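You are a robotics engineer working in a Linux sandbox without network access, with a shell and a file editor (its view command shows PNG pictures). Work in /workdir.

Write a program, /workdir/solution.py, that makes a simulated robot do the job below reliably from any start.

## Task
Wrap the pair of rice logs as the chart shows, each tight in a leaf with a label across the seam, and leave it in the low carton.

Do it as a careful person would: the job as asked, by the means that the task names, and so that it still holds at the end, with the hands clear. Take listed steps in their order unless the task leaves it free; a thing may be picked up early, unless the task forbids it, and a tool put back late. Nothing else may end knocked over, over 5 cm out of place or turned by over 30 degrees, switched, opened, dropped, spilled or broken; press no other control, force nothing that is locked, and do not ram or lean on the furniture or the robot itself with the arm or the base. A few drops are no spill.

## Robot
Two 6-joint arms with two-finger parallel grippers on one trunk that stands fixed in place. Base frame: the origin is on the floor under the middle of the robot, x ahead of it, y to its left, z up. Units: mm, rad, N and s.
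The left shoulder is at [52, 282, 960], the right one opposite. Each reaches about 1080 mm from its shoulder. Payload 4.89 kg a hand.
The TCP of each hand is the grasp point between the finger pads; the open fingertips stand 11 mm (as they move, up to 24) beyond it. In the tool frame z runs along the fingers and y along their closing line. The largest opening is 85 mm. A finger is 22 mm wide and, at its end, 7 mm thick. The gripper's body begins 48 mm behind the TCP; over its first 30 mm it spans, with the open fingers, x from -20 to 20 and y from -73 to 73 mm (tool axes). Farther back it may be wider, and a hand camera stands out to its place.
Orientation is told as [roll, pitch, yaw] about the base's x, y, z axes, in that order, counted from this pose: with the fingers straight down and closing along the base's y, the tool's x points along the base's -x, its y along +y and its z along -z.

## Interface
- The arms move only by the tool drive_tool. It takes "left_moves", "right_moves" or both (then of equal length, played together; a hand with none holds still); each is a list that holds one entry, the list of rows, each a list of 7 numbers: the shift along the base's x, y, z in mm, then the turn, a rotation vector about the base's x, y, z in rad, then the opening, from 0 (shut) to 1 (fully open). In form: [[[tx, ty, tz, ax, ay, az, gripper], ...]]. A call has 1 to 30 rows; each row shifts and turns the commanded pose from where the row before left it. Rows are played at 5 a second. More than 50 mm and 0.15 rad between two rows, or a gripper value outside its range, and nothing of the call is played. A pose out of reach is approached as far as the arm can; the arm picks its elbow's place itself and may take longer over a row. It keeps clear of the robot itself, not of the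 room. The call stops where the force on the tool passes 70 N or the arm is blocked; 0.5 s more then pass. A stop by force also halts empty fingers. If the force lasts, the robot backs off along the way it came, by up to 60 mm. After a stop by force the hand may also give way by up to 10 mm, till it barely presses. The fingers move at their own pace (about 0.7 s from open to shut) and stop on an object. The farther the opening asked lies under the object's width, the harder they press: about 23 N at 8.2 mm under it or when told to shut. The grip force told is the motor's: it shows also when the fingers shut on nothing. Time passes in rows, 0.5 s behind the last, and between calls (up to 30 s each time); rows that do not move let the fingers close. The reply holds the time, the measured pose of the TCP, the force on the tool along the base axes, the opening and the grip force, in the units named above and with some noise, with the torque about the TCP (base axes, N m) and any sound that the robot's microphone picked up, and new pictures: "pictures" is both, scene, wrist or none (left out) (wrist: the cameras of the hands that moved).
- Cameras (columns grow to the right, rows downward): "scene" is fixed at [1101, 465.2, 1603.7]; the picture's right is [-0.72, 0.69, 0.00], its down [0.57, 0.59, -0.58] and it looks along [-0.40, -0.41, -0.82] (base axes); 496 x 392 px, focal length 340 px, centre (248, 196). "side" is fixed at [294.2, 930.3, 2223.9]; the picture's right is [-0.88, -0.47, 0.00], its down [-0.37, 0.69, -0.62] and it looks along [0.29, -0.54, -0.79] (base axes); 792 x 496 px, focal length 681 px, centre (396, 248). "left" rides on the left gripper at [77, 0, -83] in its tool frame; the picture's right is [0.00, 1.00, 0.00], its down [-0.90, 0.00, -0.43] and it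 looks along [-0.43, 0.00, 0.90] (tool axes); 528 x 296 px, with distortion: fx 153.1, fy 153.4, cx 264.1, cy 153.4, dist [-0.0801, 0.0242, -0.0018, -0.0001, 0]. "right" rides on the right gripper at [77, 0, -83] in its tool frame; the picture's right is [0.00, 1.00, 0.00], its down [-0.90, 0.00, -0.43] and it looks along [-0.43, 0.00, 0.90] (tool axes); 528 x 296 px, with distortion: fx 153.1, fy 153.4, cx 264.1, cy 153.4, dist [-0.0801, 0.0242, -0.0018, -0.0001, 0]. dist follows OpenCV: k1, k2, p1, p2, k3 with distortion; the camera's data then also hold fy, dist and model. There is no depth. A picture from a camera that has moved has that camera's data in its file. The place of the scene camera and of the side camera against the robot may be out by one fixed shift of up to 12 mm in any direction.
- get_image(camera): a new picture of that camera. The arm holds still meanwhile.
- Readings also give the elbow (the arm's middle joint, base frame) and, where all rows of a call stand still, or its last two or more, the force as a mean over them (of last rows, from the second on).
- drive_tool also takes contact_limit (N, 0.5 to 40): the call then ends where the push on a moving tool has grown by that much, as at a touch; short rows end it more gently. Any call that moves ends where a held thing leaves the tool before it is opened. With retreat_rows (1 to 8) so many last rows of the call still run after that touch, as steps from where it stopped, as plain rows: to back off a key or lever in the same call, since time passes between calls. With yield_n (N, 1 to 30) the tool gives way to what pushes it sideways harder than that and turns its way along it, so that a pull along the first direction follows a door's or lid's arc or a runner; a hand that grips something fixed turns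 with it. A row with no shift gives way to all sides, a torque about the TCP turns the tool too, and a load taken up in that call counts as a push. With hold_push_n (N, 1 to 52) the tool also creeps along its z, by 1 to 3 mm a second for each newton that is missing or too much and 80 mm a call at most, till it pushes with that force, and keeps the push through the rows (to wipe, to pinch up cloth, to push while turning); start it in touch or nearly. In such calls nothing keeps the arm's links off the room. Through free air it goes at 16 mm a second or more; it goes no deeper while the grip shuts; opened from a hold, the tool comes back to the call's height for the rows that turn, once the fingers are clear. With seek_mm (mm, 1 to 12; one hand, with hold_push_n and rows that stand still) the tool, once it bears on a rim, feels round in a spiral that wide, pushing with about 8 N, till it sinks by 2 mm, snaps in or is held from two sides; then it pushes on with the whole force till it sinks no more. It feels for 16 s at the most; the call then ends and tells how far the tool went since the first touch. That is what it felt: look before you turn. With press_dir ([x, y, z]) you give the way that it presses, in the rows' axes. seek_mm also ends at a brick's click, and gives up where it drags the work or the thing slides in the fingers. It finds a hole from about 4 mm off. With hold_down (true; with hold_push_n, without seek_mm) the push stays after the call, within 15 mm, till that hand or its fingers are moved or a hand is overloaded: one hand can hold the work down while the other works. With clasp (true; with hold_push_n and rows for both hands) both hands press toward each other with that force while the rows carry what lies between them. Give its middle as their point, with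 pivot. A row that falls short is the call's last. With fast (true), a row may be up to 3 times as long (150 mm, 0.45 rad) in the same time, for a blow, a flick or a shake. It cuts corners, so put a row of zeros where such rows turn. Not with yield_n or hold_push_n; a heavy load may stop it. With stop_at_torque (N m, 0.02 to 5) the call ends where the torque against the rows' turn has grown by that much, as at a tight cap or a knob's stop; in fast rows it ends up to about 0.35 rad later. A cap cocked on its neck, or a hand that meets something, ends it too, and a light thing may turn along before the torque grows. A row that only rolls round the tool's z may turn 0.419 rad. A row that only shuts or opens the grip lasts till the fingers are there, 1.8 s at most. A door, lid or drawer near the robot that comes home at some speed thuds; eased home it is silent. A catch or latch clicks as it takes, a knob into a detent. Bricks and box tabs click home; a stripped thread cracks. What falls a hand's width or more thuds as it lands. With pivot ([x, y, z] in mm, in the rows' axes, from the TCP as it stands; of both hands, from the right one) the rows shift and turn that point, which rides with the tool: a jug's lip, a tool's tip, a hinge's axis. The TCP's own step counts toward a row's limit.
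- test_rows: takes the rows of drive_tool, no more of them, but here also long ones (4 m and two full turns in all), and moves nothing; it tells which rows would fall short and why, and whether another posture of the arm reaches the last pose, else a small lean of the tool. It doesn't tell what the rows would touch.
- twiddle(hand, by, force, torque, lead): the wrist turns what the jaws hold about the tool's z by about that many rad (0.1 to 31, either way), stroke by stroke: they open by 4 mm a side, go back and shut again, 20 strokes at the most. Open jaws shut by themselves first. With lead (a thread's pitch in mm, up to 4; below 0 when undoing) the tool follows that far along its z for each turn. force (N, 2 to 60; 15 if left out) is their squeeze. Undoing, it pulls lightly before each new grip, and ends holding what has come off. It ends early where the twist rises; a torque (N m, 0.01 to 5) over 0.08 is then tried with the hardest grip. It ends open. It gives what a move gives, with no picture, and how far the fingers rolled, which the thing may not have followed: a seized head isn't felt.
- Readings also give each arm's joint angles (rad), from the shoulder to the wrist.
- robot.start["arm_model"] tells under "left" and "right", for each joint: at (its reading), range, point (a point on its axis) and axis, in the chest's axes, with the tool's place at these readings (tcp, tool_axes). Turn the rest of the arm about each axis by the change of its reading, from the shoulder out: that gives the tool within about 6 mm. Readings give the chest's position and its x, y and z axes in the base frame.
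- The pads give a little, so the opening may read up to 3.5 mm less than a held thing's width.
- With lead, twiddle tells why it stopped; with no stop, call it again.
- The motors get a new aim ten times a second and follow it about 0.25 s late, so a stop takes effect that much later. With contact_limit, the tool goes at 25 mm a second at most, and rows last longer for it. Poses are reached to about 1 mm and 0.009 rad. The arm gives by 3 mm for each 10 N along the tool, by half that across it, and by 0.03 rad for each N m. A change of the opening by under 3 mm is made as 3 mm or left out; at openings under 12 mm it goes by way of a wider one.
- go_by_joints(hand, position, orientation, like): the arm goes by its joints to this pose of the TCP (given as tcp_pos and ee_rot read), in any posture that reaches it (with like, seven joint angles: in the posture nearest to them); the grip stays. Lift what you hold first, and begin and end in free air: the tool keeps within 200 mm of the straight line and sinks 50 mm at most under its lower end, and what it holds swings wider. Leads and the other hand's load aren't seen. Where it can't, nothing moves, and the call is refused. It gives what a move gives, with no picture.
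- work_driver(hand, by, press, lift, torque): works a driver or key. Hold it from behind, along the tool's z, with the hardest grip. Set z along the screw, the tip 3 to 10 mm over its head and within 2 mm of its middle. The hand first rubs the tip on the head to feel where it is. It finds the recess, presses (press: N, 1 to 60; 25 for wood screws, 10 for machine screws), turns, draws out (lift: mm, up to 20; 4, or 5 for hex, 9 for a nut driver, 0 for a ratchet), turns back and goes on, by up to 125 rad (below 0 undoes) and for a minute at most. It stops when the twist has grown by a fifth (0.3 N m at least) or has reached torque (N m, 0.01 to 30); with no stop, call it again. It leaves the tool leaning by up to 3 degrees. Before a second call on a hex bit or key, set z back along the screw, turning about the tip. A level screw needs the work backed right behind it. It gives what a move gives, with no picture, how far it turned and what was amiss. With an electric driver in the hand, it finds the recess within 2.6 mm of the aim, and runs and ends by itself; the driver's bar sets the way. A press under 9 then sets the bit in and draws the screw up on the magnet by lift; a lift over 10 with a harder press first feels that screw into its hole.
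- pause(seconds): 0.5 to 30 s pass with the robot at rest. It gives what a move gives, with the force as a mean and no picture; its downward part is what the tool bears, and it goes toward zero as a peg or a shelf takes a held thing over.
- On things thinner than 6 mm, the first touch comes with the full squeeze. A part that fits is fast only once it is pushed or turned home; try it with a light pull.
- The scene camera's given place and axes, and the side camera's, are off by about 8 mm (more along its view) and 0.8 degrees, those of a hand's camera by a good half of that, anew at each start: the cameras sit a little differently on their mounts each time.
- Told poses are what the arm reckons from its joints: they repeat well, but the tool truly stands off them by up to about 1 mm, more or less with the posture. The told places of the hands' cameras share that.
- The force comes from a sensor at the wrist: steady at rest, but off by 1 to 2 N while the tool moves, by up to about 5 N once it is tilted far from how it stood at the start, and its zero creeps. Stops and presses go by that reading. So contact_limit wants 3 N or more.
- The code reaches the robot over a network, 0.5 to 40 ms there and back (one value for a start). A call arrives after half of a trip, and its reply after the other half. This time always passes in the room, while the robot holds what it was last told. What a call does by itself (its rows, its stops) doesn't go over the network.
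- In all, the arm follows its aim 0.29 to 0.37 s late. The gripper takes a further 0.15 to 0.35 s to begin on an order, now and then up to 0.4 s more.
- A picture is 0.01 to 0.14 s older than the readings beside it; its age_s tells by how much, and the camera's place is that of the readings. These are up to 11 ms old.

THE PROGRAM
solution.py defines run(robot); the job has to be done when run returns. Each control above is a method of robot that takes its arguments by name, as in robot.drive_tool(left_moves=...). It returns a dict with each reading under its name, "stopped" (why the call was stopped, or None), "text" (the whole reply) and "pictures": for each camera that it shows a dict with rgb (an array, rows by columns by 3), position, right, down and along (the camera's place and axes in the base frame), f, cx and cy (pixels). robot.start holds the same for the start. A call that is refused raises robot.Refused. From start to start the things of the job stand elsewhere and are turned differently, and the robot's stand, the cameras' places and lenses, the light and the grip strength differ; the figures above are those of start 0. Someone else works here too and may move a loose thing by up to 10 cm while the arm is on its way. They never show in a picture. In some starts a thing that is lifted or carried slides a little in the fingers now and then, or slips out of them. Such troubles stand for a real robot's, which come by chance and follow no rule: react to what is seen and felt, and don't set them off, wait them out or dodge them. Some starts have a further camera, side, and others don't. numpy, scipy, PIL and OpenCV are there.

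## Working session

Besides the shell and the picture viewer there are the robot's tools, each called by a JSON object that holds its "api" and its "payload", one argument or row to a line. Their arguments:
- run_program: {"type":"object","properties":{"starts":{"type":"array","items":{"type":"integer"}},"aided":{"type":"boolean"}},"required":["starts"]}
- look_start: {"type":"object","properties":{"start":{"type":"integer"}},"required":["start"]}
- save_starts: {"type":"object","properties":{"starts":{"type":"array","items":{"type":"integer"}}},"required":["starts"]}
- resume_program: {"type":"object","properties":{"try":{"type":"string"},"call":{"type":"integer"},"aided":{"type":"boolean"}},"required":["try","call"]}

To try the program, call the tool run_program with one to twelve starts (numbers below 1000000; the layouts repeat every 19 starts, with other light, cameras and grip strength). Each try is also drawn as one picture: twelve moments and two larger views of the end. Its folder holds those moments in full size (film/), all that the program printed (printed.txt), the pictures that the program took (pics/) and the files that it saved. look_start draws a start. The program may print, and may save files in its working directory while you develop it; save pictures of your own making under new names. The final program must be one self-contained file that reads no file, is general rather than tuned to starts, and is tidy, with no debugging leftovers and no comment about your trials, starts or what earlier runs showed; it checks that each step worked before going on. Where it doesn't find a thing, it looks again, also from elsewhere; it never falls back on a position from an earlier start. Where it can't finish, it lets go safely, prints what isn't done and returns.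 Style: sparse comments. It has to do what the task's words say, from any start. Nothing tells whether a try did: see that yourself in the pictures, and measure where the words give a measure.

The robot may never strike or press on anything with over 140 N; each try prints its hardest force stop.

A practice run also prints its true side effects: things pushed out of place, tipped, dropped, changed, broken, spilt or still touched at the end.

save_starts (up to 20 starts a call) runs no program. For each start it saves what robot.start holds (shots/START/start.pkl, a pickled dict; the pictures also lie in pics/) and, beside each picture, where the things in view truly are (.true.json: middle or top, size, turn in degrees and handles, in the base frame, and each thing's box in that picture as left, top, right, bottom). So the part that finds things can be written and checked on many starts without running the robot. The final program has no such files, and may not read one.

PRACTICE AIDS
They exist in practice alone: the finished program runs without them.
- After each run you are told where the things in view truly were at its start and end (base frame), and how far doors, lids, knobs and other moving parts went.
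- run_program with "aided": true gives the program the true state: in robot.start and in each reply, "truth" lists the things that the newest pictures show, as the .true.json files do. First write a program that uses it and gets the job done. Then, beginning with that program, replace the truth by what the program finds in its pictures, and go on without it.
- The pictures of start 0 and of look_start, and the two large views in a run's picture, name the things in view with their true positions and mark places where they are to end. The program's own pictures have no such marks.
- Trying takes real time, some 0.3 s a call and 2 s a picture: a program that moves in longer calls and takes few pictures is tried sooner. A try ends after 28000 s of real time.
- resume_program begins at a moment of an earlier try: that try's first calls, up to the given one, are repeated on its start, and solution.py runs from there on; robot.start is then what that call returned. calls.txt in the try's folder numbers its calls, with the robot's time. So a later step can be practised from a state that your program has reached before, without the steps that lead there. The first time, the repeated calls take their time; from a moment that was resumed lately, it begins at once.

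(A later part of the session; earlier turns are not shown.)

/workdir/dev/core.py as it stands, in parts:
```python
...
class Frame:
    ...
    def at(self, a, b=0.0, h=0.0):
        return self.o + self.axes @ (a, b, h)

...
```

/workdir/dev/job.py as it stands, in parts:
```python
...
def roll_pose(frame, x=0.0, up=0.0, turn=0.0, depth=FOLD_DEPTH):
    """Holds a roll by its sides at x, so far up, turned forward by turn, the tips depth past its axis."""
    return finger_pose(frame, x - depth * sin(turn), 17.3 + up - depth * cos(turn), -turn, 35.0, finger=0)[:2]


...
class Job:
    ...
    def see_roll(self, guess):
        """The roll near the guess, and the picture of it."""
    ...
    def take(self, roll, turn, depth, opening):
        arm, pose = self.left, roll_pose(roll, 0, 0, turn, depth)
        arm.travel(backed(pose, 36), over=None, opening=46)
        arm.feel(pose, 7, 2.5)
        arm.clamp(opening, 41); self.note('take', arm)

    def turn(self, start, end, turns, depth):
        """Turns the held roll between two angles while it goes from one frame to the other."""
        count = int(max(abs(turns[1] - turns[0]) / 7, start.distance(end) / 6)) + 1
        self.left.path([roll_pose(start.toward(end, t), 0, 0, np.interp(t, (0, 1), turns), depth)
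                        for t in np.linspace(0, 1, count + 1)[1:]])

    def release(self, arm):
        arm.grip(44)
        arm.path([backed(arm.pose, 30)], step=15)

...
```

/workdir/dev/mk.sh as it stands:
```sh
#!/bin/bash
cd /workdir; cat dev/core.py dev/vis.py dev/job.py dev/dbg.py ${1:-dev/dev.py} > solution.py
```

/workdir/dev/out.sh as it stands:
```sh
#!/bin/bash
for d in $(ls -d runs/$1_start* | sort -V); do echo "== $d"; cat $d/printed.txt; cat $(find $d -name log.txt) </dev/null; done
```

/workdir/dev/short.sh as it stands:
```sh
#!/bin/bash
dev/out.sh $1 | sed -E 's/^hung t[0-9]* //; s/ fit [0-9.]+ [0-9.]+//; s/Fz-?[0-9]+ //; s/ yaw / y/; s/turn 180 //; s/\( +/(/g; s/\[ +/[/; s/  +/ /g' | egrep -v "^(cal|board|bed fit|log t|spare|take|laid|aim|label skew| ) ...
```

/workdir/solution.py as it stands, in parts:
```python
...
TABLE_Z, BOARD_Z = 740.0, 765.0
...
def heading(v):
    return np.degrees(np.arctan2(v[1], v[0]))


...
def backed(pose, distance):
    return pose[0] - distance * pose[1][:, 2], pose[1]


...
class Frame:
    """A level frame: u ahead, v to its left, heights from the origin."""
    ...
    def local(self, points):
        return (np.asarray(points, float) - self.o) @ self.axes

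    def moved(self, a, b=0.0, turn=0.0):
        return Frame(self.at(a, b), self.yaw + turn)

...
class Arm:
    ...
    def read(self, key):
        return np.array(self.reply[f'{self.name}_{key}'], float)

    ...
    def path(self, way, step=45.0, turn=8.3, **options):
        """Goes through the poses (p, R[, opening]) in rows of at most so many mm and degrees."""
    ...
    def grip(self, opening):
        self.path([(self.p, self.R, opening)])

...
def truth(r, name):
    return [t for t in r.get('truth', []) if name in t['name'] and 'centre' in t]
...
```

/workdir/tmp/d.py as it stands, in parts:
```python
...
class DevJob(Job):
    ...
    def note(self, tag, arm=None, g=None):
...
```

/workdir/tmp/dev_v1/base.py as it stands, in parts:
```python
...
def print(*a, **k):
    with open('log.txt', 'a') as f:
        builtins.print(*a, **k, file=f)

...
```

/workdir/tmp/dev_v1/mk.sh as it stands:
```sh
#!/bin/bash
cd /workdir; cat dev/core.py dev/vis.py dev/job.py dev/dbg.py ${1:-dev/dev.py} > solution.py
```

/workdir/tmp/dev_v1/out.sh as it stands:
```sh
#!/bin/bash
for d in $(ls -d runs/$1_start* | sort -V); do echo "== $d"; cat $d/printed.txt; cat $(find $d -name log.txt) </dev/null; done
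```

```bash
cd /workdir; ls runs/028_start224 runs/028_start224/pics; cat dev/mont.py; dev/short.sh 027 | head -120
```

```text
runs/028_start224:
calls.txt
film
film.png
log.txt
pics
printed.txt
solution.py

runs/028_start224/pics:
133_left.json
133_left.png
134_left.json
134_left.png
135_left.json
135_left.png
136_left.json
136_left.png
137_left.json
137_left.png
138_left.json
138_left.png
139_left.json
139_left.png
141_left.json
141_left.png
import sys, cv2, glob, numpy as np
# usage: mont.py out scale cols files...
out, sc, cols = sys.argv[1], float(sys.argv[2]), int(sys.argv[3])
ims=[]
for f in sys.argv[4:]:
    crop=None
    if ':' in f:
        f,c=f.split(':'); crop=list(map(int,c.split(',')))
    im=cv2.imread(f)
    if crop: im=im[crop[1]:crop[3],crop[0]:crop[2]]
    im=cv2.resize(im,None,fx=sc,fy=sc,interpolation=cv2.INTER_CUBIC)
    cv2.putText(im,'/'.join(f.split('/')[-3::2]),(4,14),0,0.45,(0,0,255),1)
    ims.append(im)
h=max(i.shape[0] for i in ims); w=max(i.shape[1] for i in ims)
ims=[cv2.copyMakeBorder(i,0,h-i.shape[0]+2,0,w-i.shape[1]+2,0) for i in ims]
while len(ims)%cols: ims.append(np.zeros_like(ims[0]))
cv2.imwrite(out,np.vstack([np.hstack(ims[i:i+cols]) for i in range(0,len(ims),cols)]))
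== runs/027_start210
S 109.0
bed [26.4 2.3] 1.1
lane [-32. 68.] -115 right
w41.5 g0 | in(41/42 h24 b0) out(56/55 h0 b-1) top 38 log(-1 -1 h17) box 33
fold t86 w35.5 g7 | in(26/27 h1 b1) out(56/55 h0 b-1) top 38 log(1 -1 h17) box 35
w35.2 g6 | in(104/104 h84 b3) out(58/62 h20 b5) top 123 log(86 2 h103) box 36
w36.0 g7 | in(-4/-3 h2 b-1) out(26/26 h0 b1) top 53 log(-0 -1 h30) box 47
drawn t106 w35.2 g6 | in(-19/-18 h1 b-1) out(22/24 h0 b2) top 42 log(-20 -1 h18) box 46
roll [-18.4 1.2] y-1.4 tail 43 | in(-21/-19 h1 b-1) out(23/24 h0 b2) top 38 log(-17 -2 h18) box 47
roll [-0.6 0.6] y-0.9 tail 25 | in(-15/-18 h10 b-1) out(22/23 h0 b3) top 36 log(-0 -1 h18) box 34
roll [-45.1 0.1] y0.4 tail 20 | in(-61/-64 h22 b-2) out(-38/-36 h0 b2) top 36 log(-44 -2 h18) box 47
roll [-44.2 -0.1] y0.0 tail 19 | in(-61/-64 h22 b-2) out(-38/-36 h0 b2) top 36 log(-44 -2 h18) box 47 label(40/40 h12 b-2)(-20/-19 h0 b-2)
landed t178 w36.5 g8 | in(-28/-31 h24 b-2) out(-3/-1 h0 b1) top 37 log(-13 -3 h18) box 46 label(39/39 h12 b-2)(-21/-21 h0 b-2)
w37.2 g10 | in(1/-2 h36 b-3) out(-7/-4 h0 b1) top 38 log(4 -3 h17) box 35 label(39/39 h2 b-2)(-15/-16 h15 b-2)
roll [4.7 -0.3] y-1.4 tail 19 | in(1/-1 h34 b-4) out(-7/-4 h0 b1) top 36 log(5 -3 h17) box 34 label(39/39 h2 b-2)(-16/-16 h16 b-2)
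roll [19.6 -0.6] y-0.5 tail 18 | in(30/29 h32 b-3) out(-2/-1 h16 b1) top 38 log(19 -2 h17) box 47 label(35/35 h2 b-1)(3/4 h33 b-2)
roll [31. 0.5] y-0.2 tail 17 turn -87 | in(47/48 h19 b-2) out(16/15 h33 b2) top 40 log(30 -3 h18) box 36 label(30/30 h0 b-0)(32/32 h40 b-1)
roll [29.7 1.4] y-1.6 tail 19 turn -39 | in(41/41 h8 b-3) out(29/25 h40 b2) top 40 log(28 -2 h18) box 44 label(15/15 h5 b-1)(43/43 h32 b-2)
roll [25.1 -1.2] y0.6 tail 17 turn 0 | in(29/31 h1 b-4) out(34/31 h36 b1) top 37 log(23 -4 h18) box 47 label(5/5 h12 b-2)(43/42 h22 b-2)
carry right 0
packed [-1.1 -0.4 0. ] 0 | in(5/7 h1 b-2) out(10/7 h36 b2) top 37 log(-1 -2 h18) box 47 label(-20/-19 h12 b-1)(19/18 h22 b-1)
S 112.0
bed [31.4 0.7] 1.6
lane [-32. 68.] -115 right
w40.8 g0 | in(23/24 h26 b-0) out(51/50 h0 b-1) top 47 log(-2 -1 h17) box 34
fold t326 w34.8 g5 | in(18/20 h1 b-0) out(51/50 h0 b-1) top 43 log(1 -2 h17) box 34
w34.8 g4 | in(101/103 h88 b-2) out(62/63 h25 b1) top 129 log(84 1 h103) box 34
w36.0 g9 | in(-3/-1 h3 b-3) out(23/24 h0 b2) top 54 log(-1 1 h29) box 47
drawn t346 w35.5 g8 | in(-20/-20 h0 b-2) out(18/18 h0 b1) top 45 log(-21 0 h18) box 44
roll [-18.1 1.3] y-1.7 tail 38 | in(-20/-19 h1 b-3) out(18/18 h0 b1) top 37 log(-15 0 h17) box 47
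roll [-3.3 -0.2] y-1.4 tail 22 | in(-21/-22 h6 b-2) out(15/16 h0 b2) top 36 log(-1 1 h17) box 33
<run_path>.Stopped: stopped in row 6 (left hand): the held thing left the tool; the commanded pose is now the measured one

== runs/027_start211
S 109.0
(self.wind(self.put_label(self.wrap_log(n))))
<run_path>.Trouble: the left hand missed its grip

== runs/027_start224
S 109.0
bed [26.9 1.9] 0.6
lane [-36. 68.] -88 left
w41.2 g0 | in(38/41 h24 b1) out(56/57 h0 b-0) top 38 log(1 -0 h17) box 33
fold t91 w34.9 g9 | in(30/32 h1 b0) out(56/57 h0 b-0) top 35 log(2 -0 h17) box 33
w34.9 g10 | in(102/105 h80 b-1) out(55/60 h17 b4) top 119 log(84 3 h101) box 33
w35.3 g11 | in(-10/-6 h2 b-3) out(16/23 h0 b7) top 50 log(-2 1 h30) box 47
drawn t108 w35.3 g10 | in(-26/-25 h1 b-2) out(15/22 h0 b7) top 39 log(-21 2 h18) box 44
roll [-17.4 -0.9] y1.6 tail 37 | in(-26/-26 h1 b-2) out(15/22 h0 b7) top 37 log(-15 1 h17) box 47
roll [-1.9 -0.4] y0.5 tail 19 | in(-21/-20 h15 b-1) out(15/20 h0 b6) top 36 log(1 2 h18) box 34
roll [-44.3 0.2] y0.9 tail 19 | in(-64/-64 h15 b-1) out(-28/-23 h0 b7) top 36 log(-43 3 h18) box 34
roll [-44.3 0.4] y1.0 tail 19 | in(-64/-64 h15 b-1) out(-28/-23 h0 b7) top 36 log(-43 3 h18) box 34 label(38/38 h12 b-0)(-21/-21 h0 b1)
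landed t176 w35.9 g11 | in(-32/-35 h14 b0) out(6/8 h0 b6) top 37 log(-14 2 h18) box 35 label(37/37 h12 b-0)(-22/-23 h0 b-1)
w36.3 g16 | in(-11/-14 h31 b-1) out(2/5 h0 b7) top 36 log(1 2 h18) box 47 label(35/36 h2 b1)(-20/-19 h14 b-1)
<run_path>.Trouble: the leaf has come open

== runs/027_start228
S 112.0
bed [30.6 2.3] 0.6
lane [-32. 68.] -97 left
w39.1 g0 | in(30/31 h18 b-1) out(51/51 h0 b0) top 42 log(-2 -0 h17) box 34
fold t86 w34.7 g8 | in(35/34 h1 b0) out(51/51 h0 b0) top 35 log(0 -0 h17) box 33
w34.7 g8 | in(104/106 h76 b-2) out(62/65 h22 b2) top 120 log(86 -1 h102) box 34
w36.3 g12 | in(-13/-7 h2 b-3) out(13/14 h0 b3) top 52 log(0 -0 h30) box 47
drawn t104 w35.6 g10 | in(-28/-26 h1 b-2) out(13/14 h0 b3) top 40 log(-19 -1 h18) box 45
roll [-17.5 0.8] y-1.4 tail 32 | in(-27/-26 h2 b-2) out(14/14 h0 b3) top 38 log(-15 -0 h18) box 47
roll [-46.2 0.3] y0.4 tail 22 | in(-66/-66 h13 b-2) out(-31/-29 h0 b3) top 35 log(-43 -1 h17) box 33
roll [-46.4 0.6] y0.2 tail 23 | in(-66/-66 h13 b-2) out(-31/-29 h0 b3) top 35 log(-43 -1 h17) box 33 label(38/37 h12 b-1)(-22/-22 h0 b-1)
landed t160 w36.3 g11 | in(-32/-34 h14 b-2) out(3/3 h0 b2) top 38 log(-14 -1 h18) box 35 label(38/37 h12 b-1)(-23/-23 h0 b-1)
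w36.8 g14 | in(-10/-13 h31 b-1) out(-2/-0 h0 b3) top 40 log(2 -1 h18) box 47 label(36/36 h2 b1)(-19/-19 h14 b-0)
roll [1.7 1.2] y-1.2 tail 21 | in(-10/-13 h30 b-2) out(-2/0 h0 b3) top 36 log(4 -1 h18) box 46 label(36/36 h0 b1)(-20/-20 h16 b-0)
roll [16.1 -0.4] y0.2 tail 19 | in(17/16 h36 b-3) out(-2/-1 h7 b2) top 38 log(15 -1 h17) box 34 label(33/34 h1 b-0)(-0/1 h32 b-1)
roll [31.5 1.7] y-0.5 tail 20 turn -90 | in(48/46 h30 b-3) out(13/11 h23 b2) top 40 log(33 -1 h17) box 47 label(33/33 h0 b1)(31/32 h38 b-2)
roll [34.1 0.2] y-0.1 tail 20 turn 0 | in(51/51 h12 b-5) out(27/25 h38 b0) top 39 log(33 -3 h17) box 34 label(17/16 h7 b-1)(49/49 h28 b-3)
carry right 0
packed [0.2 -1. 0. ] 0 | in(17/20 h10 b-3) out(-5/-6 h38 b0) top 39 log(-1 -2 h17) box 34 label(-19/-19 h6 b-1)(17/17 h27 b-2)
S 109.0
bed [26.3 2.6] 0.7
lane [-36. 44.] -100 left
w41.6 g0 | in(37/39 h23 b2) out(55/56 h0 b1) top 38 log(-1 0 h17) box 33
fold t292 w34.7 g7 | in(28/29 h1 b2) out(55/56 h0 b1) top 35 log(0 0 h17) box 34
w34.7 g8 | in(103/105 h82 b0) out(61/62 h18 b5) top 121 log(84 1 h103) box 34
w36.1 g12 | in(-9/-6 h2 b0) out(23/24 h0 b5) top 50 log(0 2 h30) box 47
drawn t311 w35.6 g11 | in(-25/-24 h1 b-0) out(22/24 h0 b5) top 39 log(-20 1 h18) box 45
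roll [-13.2 2.1] y-0.2 tail 38 | in(-25/-24 h2 b-0) out(23/24 h0 b5) top 36 log(-14 1 h17) box 47
roll [3.6 1.9] y1.7 tail 20 | in(-17/-18 h15 b-0) out(22/24 h0 b5) top 36 log(2 1 h18) box 34
roll [-41.2 1.2] y-0.7 tail 19 | in(-52/-54 h32 b-2) out(-42/-40 h0 b4) top 36 log(-41 -1 h17) box 47
roll [-41.3 1. ] y-0.7 tail 18 | in(-52/-54 h32 b-2) out(-42/-40 h0 b4) top 36 log(-41 -1 h17) box 47 label(38/39 h12 b-2)(-21/-21 h0 b-2)
landed t380 w35.2 g8 | in(-24/-27 h32 b-3) out(-13/-12 h0 b2) top 36 log(-13 -2 h18) box 47 label(38/38 h12 b-2)(-22/-22 h1 b-2)
w36.3 g11 | in(10/7 h36 b-3) out(-14/-14 h7 b3) top 38 log(3 -2 h20) box 36 label(38/38 h0 b-1)(-17/-16 h16 b-2)
roll [1.7 0.3] y-1.4 tail 18 | in(7/4 h35 b-4) out(-14/-14 h2 b3) top 37 log(2 -1 h17) box 33 label(39/39 h0 b-1)(-17/-17 h12 b-1)
roll [17. 0.2] y-0.7 tail 18 turn -141 | in(35/33 h25 b-4) out(-2/-4 h20 b3) top 36 log(17 -2 h17) box 47 label(37/37 h0 b-1)(1/2 h28 b-2)
ll, turns[0], 3.0, 34)
<run_path>.Stopped: stopped in row 1 (left hand): the held thing left the tool; the commanded pose is now the measured one
```

```bash
cd /workdir; python3 dev/mont.py tmp/m.png 1.4 2 runs/028_start224/pics/{133,135,137,141}_left.png:100,60,430,296
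```

```text
(no output)
```

View /workdir/tmp/m.png

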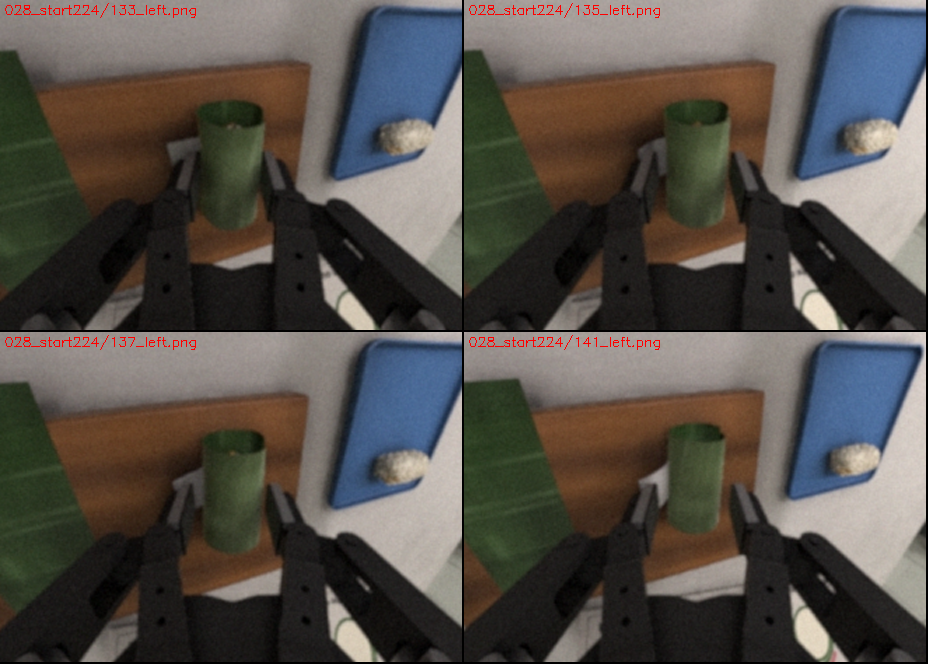

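```bash
cd /workdir; sed -n '118,136p' runs/027_start224/calls.txt | cut -c1-150; python3 - <<'E'
import json
L=[json.loads(l) for l in open('runs/027_start224/shots.txt')]
print(L[-1][4])
E
tail -12 runs/027_start224/trace.txt | cut -c1-220; cat runs/028_start224/calls.txt | head -3
```

```text
[799.1349576822843, 295.4620554319789, 765.0, -88]
["left", ["put_label", "make_roll", "run"], 176.4, [798.4, 324.3, 798.8], [-0.3, -1.4, 0.4], [-0.1, -0.1, -0.1], [-1.1, -2.3, 0.2], 35.9, 11.1, null]
["left", ["turn", "put_label", "make_roll"], 178.6, [798.5, 311.7, 801.8], [-0.3, -1.6, 1.1], [-0.3, -0.0, -0.1], [0.0, -4.8, 1.4], 36.8, 16.0, null]
["right", ["put_label", "make_roll", "run"], 179.5, [800.9, 243.6, 790.4], [-1.4, 2.5, -1.6], [0.2, 0.0, -0.1], [-0.7, 7.2, -1.2], 1.3, 40.6, null]
["right", ["grip", "put_label", "make_roll"], 182.2, [800.9, 243.6, 790.4], [-1.5, 4.1, -1.6], [0.2, -0.1, -0.2], [-1.1, 1.1, 3.1], 14.5, 0.0, null]
["right", ["put_label", "make_roll", "run"], 185.1, [801.6, 223.7, 798.4], [0.8, 0.2, -0.5], [0.1, -0.1, -0.2], [-0.6, 1.5, 0.6], 14.5, 0.0, null]
["right", ["put_label", "make_roll", "run"], 186.3, [805.1, 123.7, 878.4], [0.5, 0.4, -0.5], [0.2, -0.2, -0.3], [-1.0, 1.3, 0.6], 14.5, 0.1, null]
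["left", ["turn", "put_label", "make_roll"], 188.1, [798.7, 289.2, 801.6], [-0.2, -0.4, 0.4], [0.1, 0.0, 0.0], [1.0, -1.1, 1.3], 36.3, 15.7, null]
["left", ["grip", "release", "put_label"], 189.4, [798.7, 289.2, 801.6], [-0.0, -0.9, 0.6], [0.1, 0.0, 0.0], [0.3, -1.0, 0.7], 44.3, 0.1, null]
["left", ["release", "put_label", "make_roll"], 190.4, [798.8, 280.4, 830.3], [-0.2, -0.6, -0.6], [0.1, 0.0, 0.0], [-0.1, -0.5, -0.1], 44.3, 0.0, null]
["right", ["travel", "park", "put_label"], 200.3, [599.9, -434.9, 980.0], [-0.8, 1.7, 0.1], [0.3, 0.2, -0.3], [0.5, 0.0, 0.2], 85.3, 0.1, null]
["left", ["travel", "find", "see_roll"], 201.5, [783.9, 274.9, 847.7], [-0.4, -0.7, 0.7], [0.2, 0.1, -0.1], [-0.2, -0.7, 0.1], 84.8, 0.0, null]
["left", ["travel", "find", "see_roll"], 203.4, [798.7, 295.1, 891.4], [-0.6, 0.3, -0.2], [0.0, -0.0, -0.0], [0.2, -0.6, 0.7], 84.8, 0.0, null]
1 2.5 s drive_tool
2 5.2 s drive_tool
3 5.2 s get_image
```

```bash
cd /workdir; grep -n -E " (17[6-9]|18[0-9]|190)\.[0-9] s" runs/027_start224/calls.txt; sed -n '128,142p' runs/028_start224/calls.txt; python3 - <<'E'
import json
for l in open('runs/027_start224/shots.txt'):
    L=json.loads(l); print(L[0], L[2], L[5]) if L[5]>150 else 0
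E
```

```text
100:100 176.4 s drive_tool
101:101 176.4 s get_image
102:102 178.6 s drive_tool
103:103 179.5 s drive_tool
104:104 182.2 s drive_tool
105:105 185.1 s drive_tool
106:106 186.3 s drive_tool
107:107 188.1 s drive_tool
108:108 188.1 s get_image
109:109 189.4 s drive_tool
110:110 190.4 s drive_tool
roll [-1.6855841238178852, 3.774656830160479, -6.924580594183691, -0.17560175905062592, 0.6190686276338556, -0.07084857396962167] 164.4
dbg [-1.6855841238178852, 3.774656830160479, -6.924580594183691, -0.17560175905062592, 0.6190686276338556, -0.07084857396962167] 176.4
dbg [-1.6855841238178852, 3.774656830160479, -6.924580594183691, -0.17560175905062592, 0.6190686276338556, -0.07084857396962167] 188.1
roll [-1.6855841238178852, 3.774656830160479, -6.924580594183691, -0.17560175905062592, 0.6190686276338556, -0.07084857396962167] 201.5
roll [-1.6855841238178852, 3.774656830160479, -6.924580594183691, -0.17560175905062592, 0.6190686276338556, -0.07084857396962167] 203.4
```

```bash
cd /workdir; cat > tmp/r2.py <<'E'
LANE = [799.1349576822843, 295.4620554319789, 765.0, -88]
def run(robot):
    robot.start.setdefault('arm_model', {k: {'point': [np.array([52, s * 282, 0.0])]} for k, s in (('left', 1), ('right', -1))})
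    job = DevJob(robot); job.lane = g = Frame(LANE[:3], LANE[3]); arm = job.left
    yaw = heading(arm.R[:, 0]) + 90
    f = Frame((0, 0, BOARD_Z), yaw)
    o = arm.p - roll_pose(f, 0, 0, -16, 3.0)[0]
    middle = Frame((o[0], o[1], BOARD_Z), yaw); print(g.local(middle.o), yaw, o[2])
    END = 9
    end = middle.moved((END + 16) / 3)
    job.turn(middle, end, (-16, END), 3.0); job.note('hung', arm, g)
    arm.grip(44); job.note('hung', arm, g)
    arm.path([backed(arm.pose, 30)], step=15); job.note('hung', arm, g)
    roll = end.moved(2)
    for i in range(4):
        job.take(roll, -26, 4.3, 33.5)
        job.turn(roll, roll.moved(12), (-26, 10), 4.3); job.note('hung', arm, g)
        job.release(arm); job.note('hung', arm, g)
        t = min(truth(job.last, 'log'), key=lambda t: np.linalg.norm(np.array(t['centre']) - roll.o))
        roll = Frame((*t['centre'][:2], BOARD_Z), yaw).moved(0, 1)
        if g.local(roll.o)[0] > 20:
            roll2 = roll.moved(-14)
            job.take(roll, 0, 4.3, 33.5); job.turn(roll, roll2, (0, 0), 4.3); job.release(arm); roll = roll2
E
cat dev/dev.py tmp/r2.py > tmp/d.py; dev/mk.sh tmp/d.py; python3 -c "
import ast;ast.parse(open('solution.py').read())"
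```

```text
(no output)
```

{"api": "resume_program", "payload": {
  "try": "027_start224",
  "call": 106,
  "aided": true
}}

```text
start 224: the program ran to its end; ended at 247 s after 50 calls; force stops 0; side effects: none; picture: runs/029_start224/film.png
truly, at the start (base frame, mm): low carton top [761.0, -61.0, 744.0], turned -87.0 degrees; long banana leaf middle [809.0, 287.0, 765.0], its own corners [[889.0, 327.0, 765.0], [724.0, 318.0, 765.0], [728.0, 248.0, 765.0], [893.0, 257.0, 765.0]], 100% lying open; long banana leaf middle [815.0, 167.0, 765.0], its own corners [[895.0, 207.0, 765.0], [731.0, 198.0, 765.0], [734.0, 128.0, 765.0], [899.0, 137.0, 765.0]], 100% lying open; sticky rice log middle [750.0, 493.0, 760.0], turned 2.0 degrees; sticky rice log middle [820.0, 495.0, 760.0], turned 2.0 degrees; sticky label middle [886.0, -100.0, 834.0], its own corners [[863.0, -108.0, 858.0], [886.0, -124.0, 858.0], [908.0, -93.0, 809.0], [885.0, -77.0, 809.0]], 73% lying open; sticky label middle [930.0, -131.0, 834.0], its own corners [[908.0, -138.0, 858.0], [931.0, -154.0, 858.0], [952.0, -124.0, 809.0], [929.0, -108.0, 809.0]], 73% lying open; small blue tray middle [785.0, 494.0, 745.0], turned -88.0 degrees; wrapping board middle [839.0, 229.0, 752.0], turned -87.0 degrees; low carton middle [761.0, -61.0, 760.0], turned -87.0 degrees; wrapping chart middle [1110.0, 363.0, 873.0], turned -101.0 degrees
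truly, at the end (base frame, mm): low carton top [761.0, -61.0, 744.0], turned -87.0 degrees; long banana leaf middle [800.0, 278.0, 788.0], its own corners [[840.0, 296.0, 787.0], [832.0, 262.0, 795.0], [762.0, 262.0, 795.0], [771.0, 296.0, 780.0]], 27% lying open; long banana leaf middle [815.0, 167.0, 765.0], its own corners [[895.0, 207.0, 765.0], [731.0, 198.0, 765.0], [734.0, 128.0, 765.0], [899.0, 137.0, 765.0]], 100% lying open; sticky rice log middle [801.0, 276.0, 783.0], turned 91.0 degrees; sticky rice log middle [820.0, 495.0, 760.0], turned 2.0 degrees; sticky label middle [799.0, 287.0, 783.0], its own corners [[816.0, 275.0, 765.0], [788.0, 272.0, 765.0], [782.0, 281.0, 806.0], [810.0, 278.0, 808.0]], 43% lying open; sticky label middle [930.0, -131.0, 834.0], its own corners [[908.0, -138.0, 858.0], [931.0, -154.0, 858.0], [952.0, -124.0, 809.0], [929.0, -108.0, 809.0]], 73% lying open; wrapping board middle [839.0, 229.0, 752.0], turned -87.0 degrees; low carton middle [761.0, -61.0, 760.0], turned -87.0 degrees; small blue tray middle [785.0, 494.0, 745.0], turned -88.0 degrees; label holder middle [947.0, -59.0, 791.0], turned -35.0 degrees; wrapping chart middle [1110.0, 363.0, 873.0], turned -101.0 degrees
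```

```bash
cd /workdir; dev/out.sh 029 | cut -c1-200
```

```text
== runs/029_start224
[-10.1  -0.6   0. ] -89.312450645843 1.2499398697650577
hung t188 Fz0 w36.8 g0 | in(-18/-20 h22 b-0) out(8/11 h0 b7) top 37 log(-1 3 h19) box 41 label(41/42 h0 b1)(-19/-20 h4 b-1)
hung t190 Fz0 w43.7 g0 | in(-22/-24 h20 b-0) out(8/11 h0 b7) top 37 log(-4 3 h18) box 36 label(41/42 h0 b1)(-20/-21 h2 b-1)
hung t191 Fz-0 w43.7 g0 | in(-23/-25 h19 b-0) out(8/11 h0 b7) top 37 log(-5 3 h18) box 36 label(41/42 h0 b1)(-20/-21 h2 b-1)
take t196 Fz3 w36.8 g18
hung t198 Fz5 w36.3 g16 | in(-1/-4 h28 b-1) out(18/22 h0 b6) top 37 log(13 2 h18) box 45 label(51/52 h0 b1)(-6/-6 h11 b-2)
hung t202 Fz0 w44.3 g0 | in(-3/-5 h28 b-1) out(18/21 h0 b6) top 37 log(12 2 h19) box 44 label(51/52 h2 b1)(-6/-7 h10 b-2)
take t207 Fz3 w35.7 g9
hung t208 Fz0 w35.7 g9 | in(17/15 h36 b-2) out(16/21 h0 b7) top 37 log(24 2 h19) box 47 label(49/51 h0 b2)(5/7 h22 b-2)
hung t211 Fz-1 w44.3 g0 | in(20/18 h36 b-2) out(16/21 h0 b7) top 38 log(25 2 h18) box 46 label(49/51 h0 b2)(6/7 h24 b-2)
take t216 Fz0 w36.3 g15
take t224 Fz1 w35.9 g11
hung t227 Fz-1 w36.8 g17 | in(29/27 h36 b-2) out(5/7 h7 b7) top 39 log(23 2 h18) box 36 label(34/37 h1 b3)(6/8 h36 b-2)
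hung t229 Fz0 w44.1 g0 | in(31/28 h34 b-2) out(5/7 h7 b7) top 38 log(24 2 h17) box 34 label(34/36 h1 b3)(7/9 h36 b-2)
take t234 Fz0 w35.7 g6
take t242 Fz1 w37.2 g16
hung t244 Fz2 w36.8 g14 | in(39/37 h26 b-2) out(4/1 h20 b7) top 38 log(23 2 h18) box 46 label(21/23 h0 b2)(21/24 h41 b-3)
hung t247 Fz-0 w44.7 g0 | in(35/32 h30 b-3) out(1/-2 h18 b6) top 40 log(20 1 h18) box 45 label(21/23 h0 b2)(14/18 h42 b-4)
```

```bash
cd /workdir; sed -i 's/    END = 9/    END = 9; arm.opening = 33.3/; s/for i in range(4):/for i in range(2):/' tmp/r2.py; cat dev/dev.py tmp/r2.py > tmp/d.py; dev/mk.sh tmp/d.py
```

```text
(no output)
```

{"api": "resume_program", "payload": {
  "try": "027_start224",
  "call": 106,
  "aided": true
}}

```text
start 224: the program ran to its end; ended at 219 s after 28 calls; force stops 0; side effects: none; picture: runs/030_start224/film.png
truly, at the start (base frame, mm): low carton top [761.0, -61.0, 744.0], turned -87.0 degrees; long banana leaf middle [809.0, 287.0, 765.0], its own corners [[889.0, 327.0, 765.0], [724.0, 318.0, 765.0], [728.0, 248.0, 765.0], [893.0, 257.0, 765.0]], 100% lying open; long banana leaf middle [815.0, 167.0, 765.0], its own corners [[895.0, 207.0, 765.0], [731.0, 198.0, 765.0], [734.0, 128.0, 765.0], [899.0, 137.0, 765.0]], 100% lying open; sticky rice log middle [750.0, 493.0, 760.0], turned 2.0 degrees; sticky rice log middle [820.0, 495.0, 760.0], turned 2.0 degrees; sticky label middle [886.0, -100.0, 834.0], its own corners [[863.0, -108.0, 858.0], [886.0, -124.0, 858.0], [908.0, -93.0, 809.0], [885.0, -77.0, 809.0]], 73% lying open; sticky label middle [930.0, -131.0, 834.0], its own corners [[908.0, -138.0, 858.0], [931.0, -154.0, 858.0], [952.0, -124.0, 809.0], [929.0, -108.0, 809.0]], 73% lying open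; small blue tray middle [785.0, 494.0, 745.0], turned -88.0 degrees; wrapping board middle [839.0, 229.0, 752.0], turned -87.0 degrees; low carton middle [761.0, -61.0, 760.0], turned -87.0 degrees; wrapping chart middle [1110.0, 363.0, 873.0], turned -101.0 degrees
truly, at the end (base frame, mm): long banana leaf middle [799.0, 288.0, 786.0], its own corners [[839.0, 305.0, 780.0], [831.0, 274.0, 798.0], [761.0, 276.0, 799.0], [770.0, 304.0, 774.0]], 26% lying open; long banana leaf middle [815.0, 167.0, 765.0], its own corners [[895.0, 207.0, 765.0], [731.0, 198.0, 765.0], [734.0, 128.0, 765.0], [899.0, 137.0, 765.0]], 100% lying open; sticky rice log middle [820.0, 495.0, 760.0], turned 2.0 degrees; sticky label middle [798.0, 296.0, 780.0], its own corners [[814.0, 278.0, 765.0], [786.0, 276.0, 766.0], [782.0, 300.0, 803.0], [810.0, 299.0, 802.0]], 54% lying open; sticky label middle [930.0, -131.0, 834.0], its own corners [[908.0, -138.0, 858.0], [931.0, -154.0, 858.0], [952.0, -124.0, 809.0], [929.0, -108.0, 809.0]], 73% lying open; wrapping board middle [839.0, 229.0, 752.0], turned -87.0 degrees; small blue tray middle [785.0, 494.0, 745.0], turned -88.0 degrees; low carton middle [761.0, -61.0, 760.0], turned -87.0 degrees; label holder middle [947.0, -59.0, 791.0], turned -35.0 degrees; wrapping chart middle [1110.0, 363.0, 873.0], turned -101.0 degrees
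```

```bash
cd /workdir; dev/out.sh 030 | cut -c1-200
```

```text
== runs/030_start224
[-10.1  -0.6   0. ] -89.312450645843 1.2499398697650577
hung t188 Fz3 w36.8 g16 | in(-15/-18 h29 b-1) out(3/6 h0 b7) top 37 log(-0 3 h18) box 46 label(35/35 h8 b1)(-21/-21 h12 b-1)
hung t189 Fz0 w44.3 g0 | in(-16/-19 h28 b-1) out(3/6 h0 b7) top 37 log(-1 3 h18) box 47 label(34/34 h12 b1)(-22/-22 h10 b-1)
hung t190 Fz0 w44.7 g0 | in(-16/-19 h28 b-1) out(3/6 h0 b7) top 37 log(-1 3 h18) box 47 label(34/34 h12 b1)(-22/-22 h10 b-1)
take t196 Fz3 w36.3 g16
hung t198 Fz2 w36.3 g15 | in(11/7 h36 b-1) out(4/7 h0 b6) top 38 log(14 1 h18) box 40 label(37/38 h0 b1)(-6/-5 h16 b-1)
hung t201 Fz-0 w44.3 g0 | in(14/7 h36 b-2) out(-0/0 h1 b6) top 37 log(12 1 h17) box 33 label(32/32 h2 b-0)(-13/-10 h24 b-1)
take t206 Fz0 w37.2 g20
hung t208 Fz4 w36.8 g17 | in(37/32 h34 b-3) out(5/4 h12 b6) top 40 log(25 1 h18) box 47 label(32/33 h0 b-0)(9/11 h38 b-1)
hung t210 Fz0 w43.7 g0 | in(35/30 h34 b-3) out(5/3 h12 b6) top 38 log(23 0 h18) box 46 label(32/33 h0 b-0)(7/9 h36 b-2)
take t216 Fz0 w35.9 g14
```

```bash
cd /workdir; cat > tmp/r2.py <<'E'
LANE = [799.1349576822843, 295.4620554319789, 765.0, -88]
def run(robot):
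    job = DevJob(robot); job.lane = g = Frame(LANE[:3], LANE[3]); arm = job.left
    arm.mount = np.array([-1.6855841238178852, 3.774656830160479, -6.924580594183691, -0.17560175905062592, 0.6190686276338556, -0.07084857396962167])
    arm.opening = 33.3
    job.release(arm); roll = g.moved(-12)
    for i in range(4):
        roll, shot = job.see_roll(roll)
        goal = Frame(roll.at(14.7), g.yaw)
        job.take(roll.moved(0, -28.5), -26, 4.3, 33.5)
        job.turn(roll.moved(0, -28.5), goal.moved(0, -28.5), (-26, 19), 4.3); job.note('hung', arm, g)
        job.release(arm); roll = goal
    job.see_roll(roll)
E
cat dev/dev.py tmp/r2.py > tmp/d.py; dev/mk.sh tmp/d.py
```

```text
(no output)
```

{"api": "resume_program", "payload": {
  "try": "027_start224",
  "call": 106,
  "aided": true
}}

```text
start 224: the program crashed; ended at 239 s after 40 calls; force stops 0; side effects: none; picture: runs/031_start224/film.png
truly, at the start (base frame, mm): low carton top [761.0, -61.0, 744.0], turned -87.0 degrees; long banana leaf middle [809.0, 287.0, 765.0], its own corners [[889.0, 327.0, 765.0], [724.0, 318.0, 765.0], [728.0, 248.0, 765.0], [893.0, 257.0, 765.0]], 100% lying open; long banana leaf middle [815.0, 167.0, 765.0], its own corners [[895.0, 207.0, 765.0], [731.0, 198.0, 765.0], [734.0, 128.0, 765.0], [899.0, 137.0, 765.0]], 100% lying open; sticky rice log middle [750.0, 493.0, 760.0], turned 2.0 degrees; sticky rice log middle [820.0, 495.0, 760.0], turned 2.0 degrees; sticky label middle [886.0, -100.0, 834.0], its own corners [[863.0, -108.0, 858.0], [886.0, -124.0, 858.0], [908.0, -93.0, 809.0], [885.0, -77.0, 809.0]], 73% lying open; sticky label middle [930.0, -131.0, 834.0], its own corners [[908.0, -138.0, 858.0], [931.0, -154.0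, 858.0], [952.0, -124.0, 809.0], [929.0, -108.0, 809.0]], 73% lying open; small blue tray middle [785.0, 494.0, 745.0], turned -88.0 degrees; wrapping board middle [839.0, 229.0, 752.0], turned -87.0 degrees; low carton middle [761.0, -61.0, 760.0], turned -87.0 degrees; wrapping chart middle [1110.0, 363.0, 873.0], turned -101.0 degrees
truly, at the end (base frame, mm): low carton top [761.0, -61.0, 744.0], turned -87.0 degrees; long banana leaf middle [802.0, 248.0, 787.0], its own corners [[842.0, 265.0, 798.0], [835.0, 231.0, 782.0], [765.0, 231.0, 782.0], [772.0, 266.0, 793.0]], 28% lying open; long banana leaf middle [815.0, 167.0, 765.0], its own corners [[895.0, 207.0, 765.0], [731.0, 198.0, 765.0], [734.0, 128.0, 765.0], [899.0, 137.0, 765.0]], 100% lying open; sticky rice log middle [820.0, 495.0, 760.0], turned 2.0 degrees; sticky label middle [801.0, 258.0, 789.0], its own corners [[818.0, 262.0, 768.0], [790.0, 259.0, 765.0], [785.0, 238.0, 799.0], [813.0, 237.0, 798.0]], 63% lying open; sticky label middle [930.0, -131.0, 834.0], its own corners [[908.0, -138.0, 858.0], [931.0, -154.0, 858.0], [952.0, -124.0, 809.0], [929.0, -108.0, 809.0]], 73% lying open; wrapping board middle [839.0, 229.0, 752.0], turned -87.0 degrees; low carton middle [761.0, -61.0, 760.0], turned -87.0 degrees; label holder middle [947.0, -59.0, 791.0], turned -35.0 degrees; small blue tray middle [785.0, 494.0, 745.0], turned -88.0 degrees; wrapping chart middle [1110.0, 363.0, 873.0], turned -101.0 degrees
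Traceback (most recent call last):
  File "solution.py", line 1255, in run
    job.see_roll(roll)
    ~~~~~~~~~~~~^^^^^^
  File "solution.py", line 798, in see_roll
    roll, shot = self.find(self.left, 'roll', spot, self.left.reachable(*watch_pose(guess)), guess.o)
                 ~~~~~~~~~^^^^^^^^^^^^^^^^^^^^^^^^^^^^^^^^^^^^^^^^^^^^^^^^^^^^^^^^^^^^^^^^^^^^^^^^^^^
  File "solution.py", line 727, in find
    found = spot(self.look(arm, name))
  File "solution.py", line 796, in spot
    raise Trouble('the leaf has come open')
<run_path>.Trouble: the leaf has come open
```

```bash
cd /workdir; dev/out.sh 031 | cut -c1-200
```

```text
== runs/031_start224
Traceback (most recent call last):
  File "solution.py", line 1255, in run
    job.see_roll(roll)
    ~~~~~~~~~~~~^^^^^^
  File "solution.py", line 798, in see_roll
    roll, shot = self.find(self.left, 'roll', spot, self.left.reachable(*watch_pose(guess)), guess.o)
                 ~~~~~~~~~^^^^^^^^^^^^^^^^^^^^^^^^^^^^^^^^^^^^^^^^^^^^^^^^^^^^^^^^^^^^^^^^^^^^^^^^^^^
  File "solution.py", line 727, in find
    found = spot(self.look(arm, name))
  File "solution.py", line 796, in spot
    raise Trouble('the leaf has come open')
<run_path>.Trouble: the leaf has come open
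roll [-13.2  -0.3] yaw -0.1 tail 18 turn 180 fit 1.00 0.63 | in(-30/-33 h16 b-1) out(4/6 h0 b6) top 36 log(-13 2 h18) box 33 label(36/37 h0 b1)(-25/-26 h0 b-2)
take t196 Fz1 w36.3 g14
hung t199 Fz3 w35.7 g11 | in(-10/-11 h30 b-1) out(3/7 h0 b7) top 36 log(2 3 h18) box 48 label(36/37 h1 b2)(-18/-19 h14 b-1)
roll [-1.9  0.8] yaw -0.8 tail 16 turn 180 fit 1.00 0.67 | in(-16/-18 h28 b-1) out(3/7 h0 b7) top 37 log(-0 3 h19) box 46 label(34/34 h13 b2)(-21/-22 h10 b-1)
take t209 Fz1 w35.7 g9
hung t211 Fz3 w35.3 g8 | in(12/11 h36 b-1) out(2/7 h1 b7) top 37 log(15 3 h18) box 40 label(35/37 h1 b3)(-5/-4 h28 b-2)
roll [17.3  0.2] yaw -2.4 tail 18 turn -147 fit 1.00 0.62 | in(21/18 h36 b-1) out(3/6 h2 b7) top 37 log(19 3 h17) box 34 label(35/37 h0 b3)(2/3 h30 b-1)
take t221 Fz2 w35.7 g9
hung t223 Fz0 w35.3 g7 | in(48/44 h29 b-2) out(11/13 h17 b7) top 37 log(33 4 h18) box 48 label(34/36 h0 b4)(29/32 h38 b-2)
roll [30.8  2.2] yaw -0.9 tail 16 turn -102 fit 0.77 0.55 | in(46/43 h30 b-1) out(11/11 h15 b7) top 37 log(32 4 h17) box 47 label(34/36 h0 b4)(27/30 h38 b-2)
take t232 Fz1 w35.3 g8
hung t234 Fz0 w35.3 g7 | in(66/62 h16 b-1) out(32/31 h30 b6) top 37 log(47 3 h17) box 33 label(34/36 h2 b4)(58/60 h34 b-2)
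```

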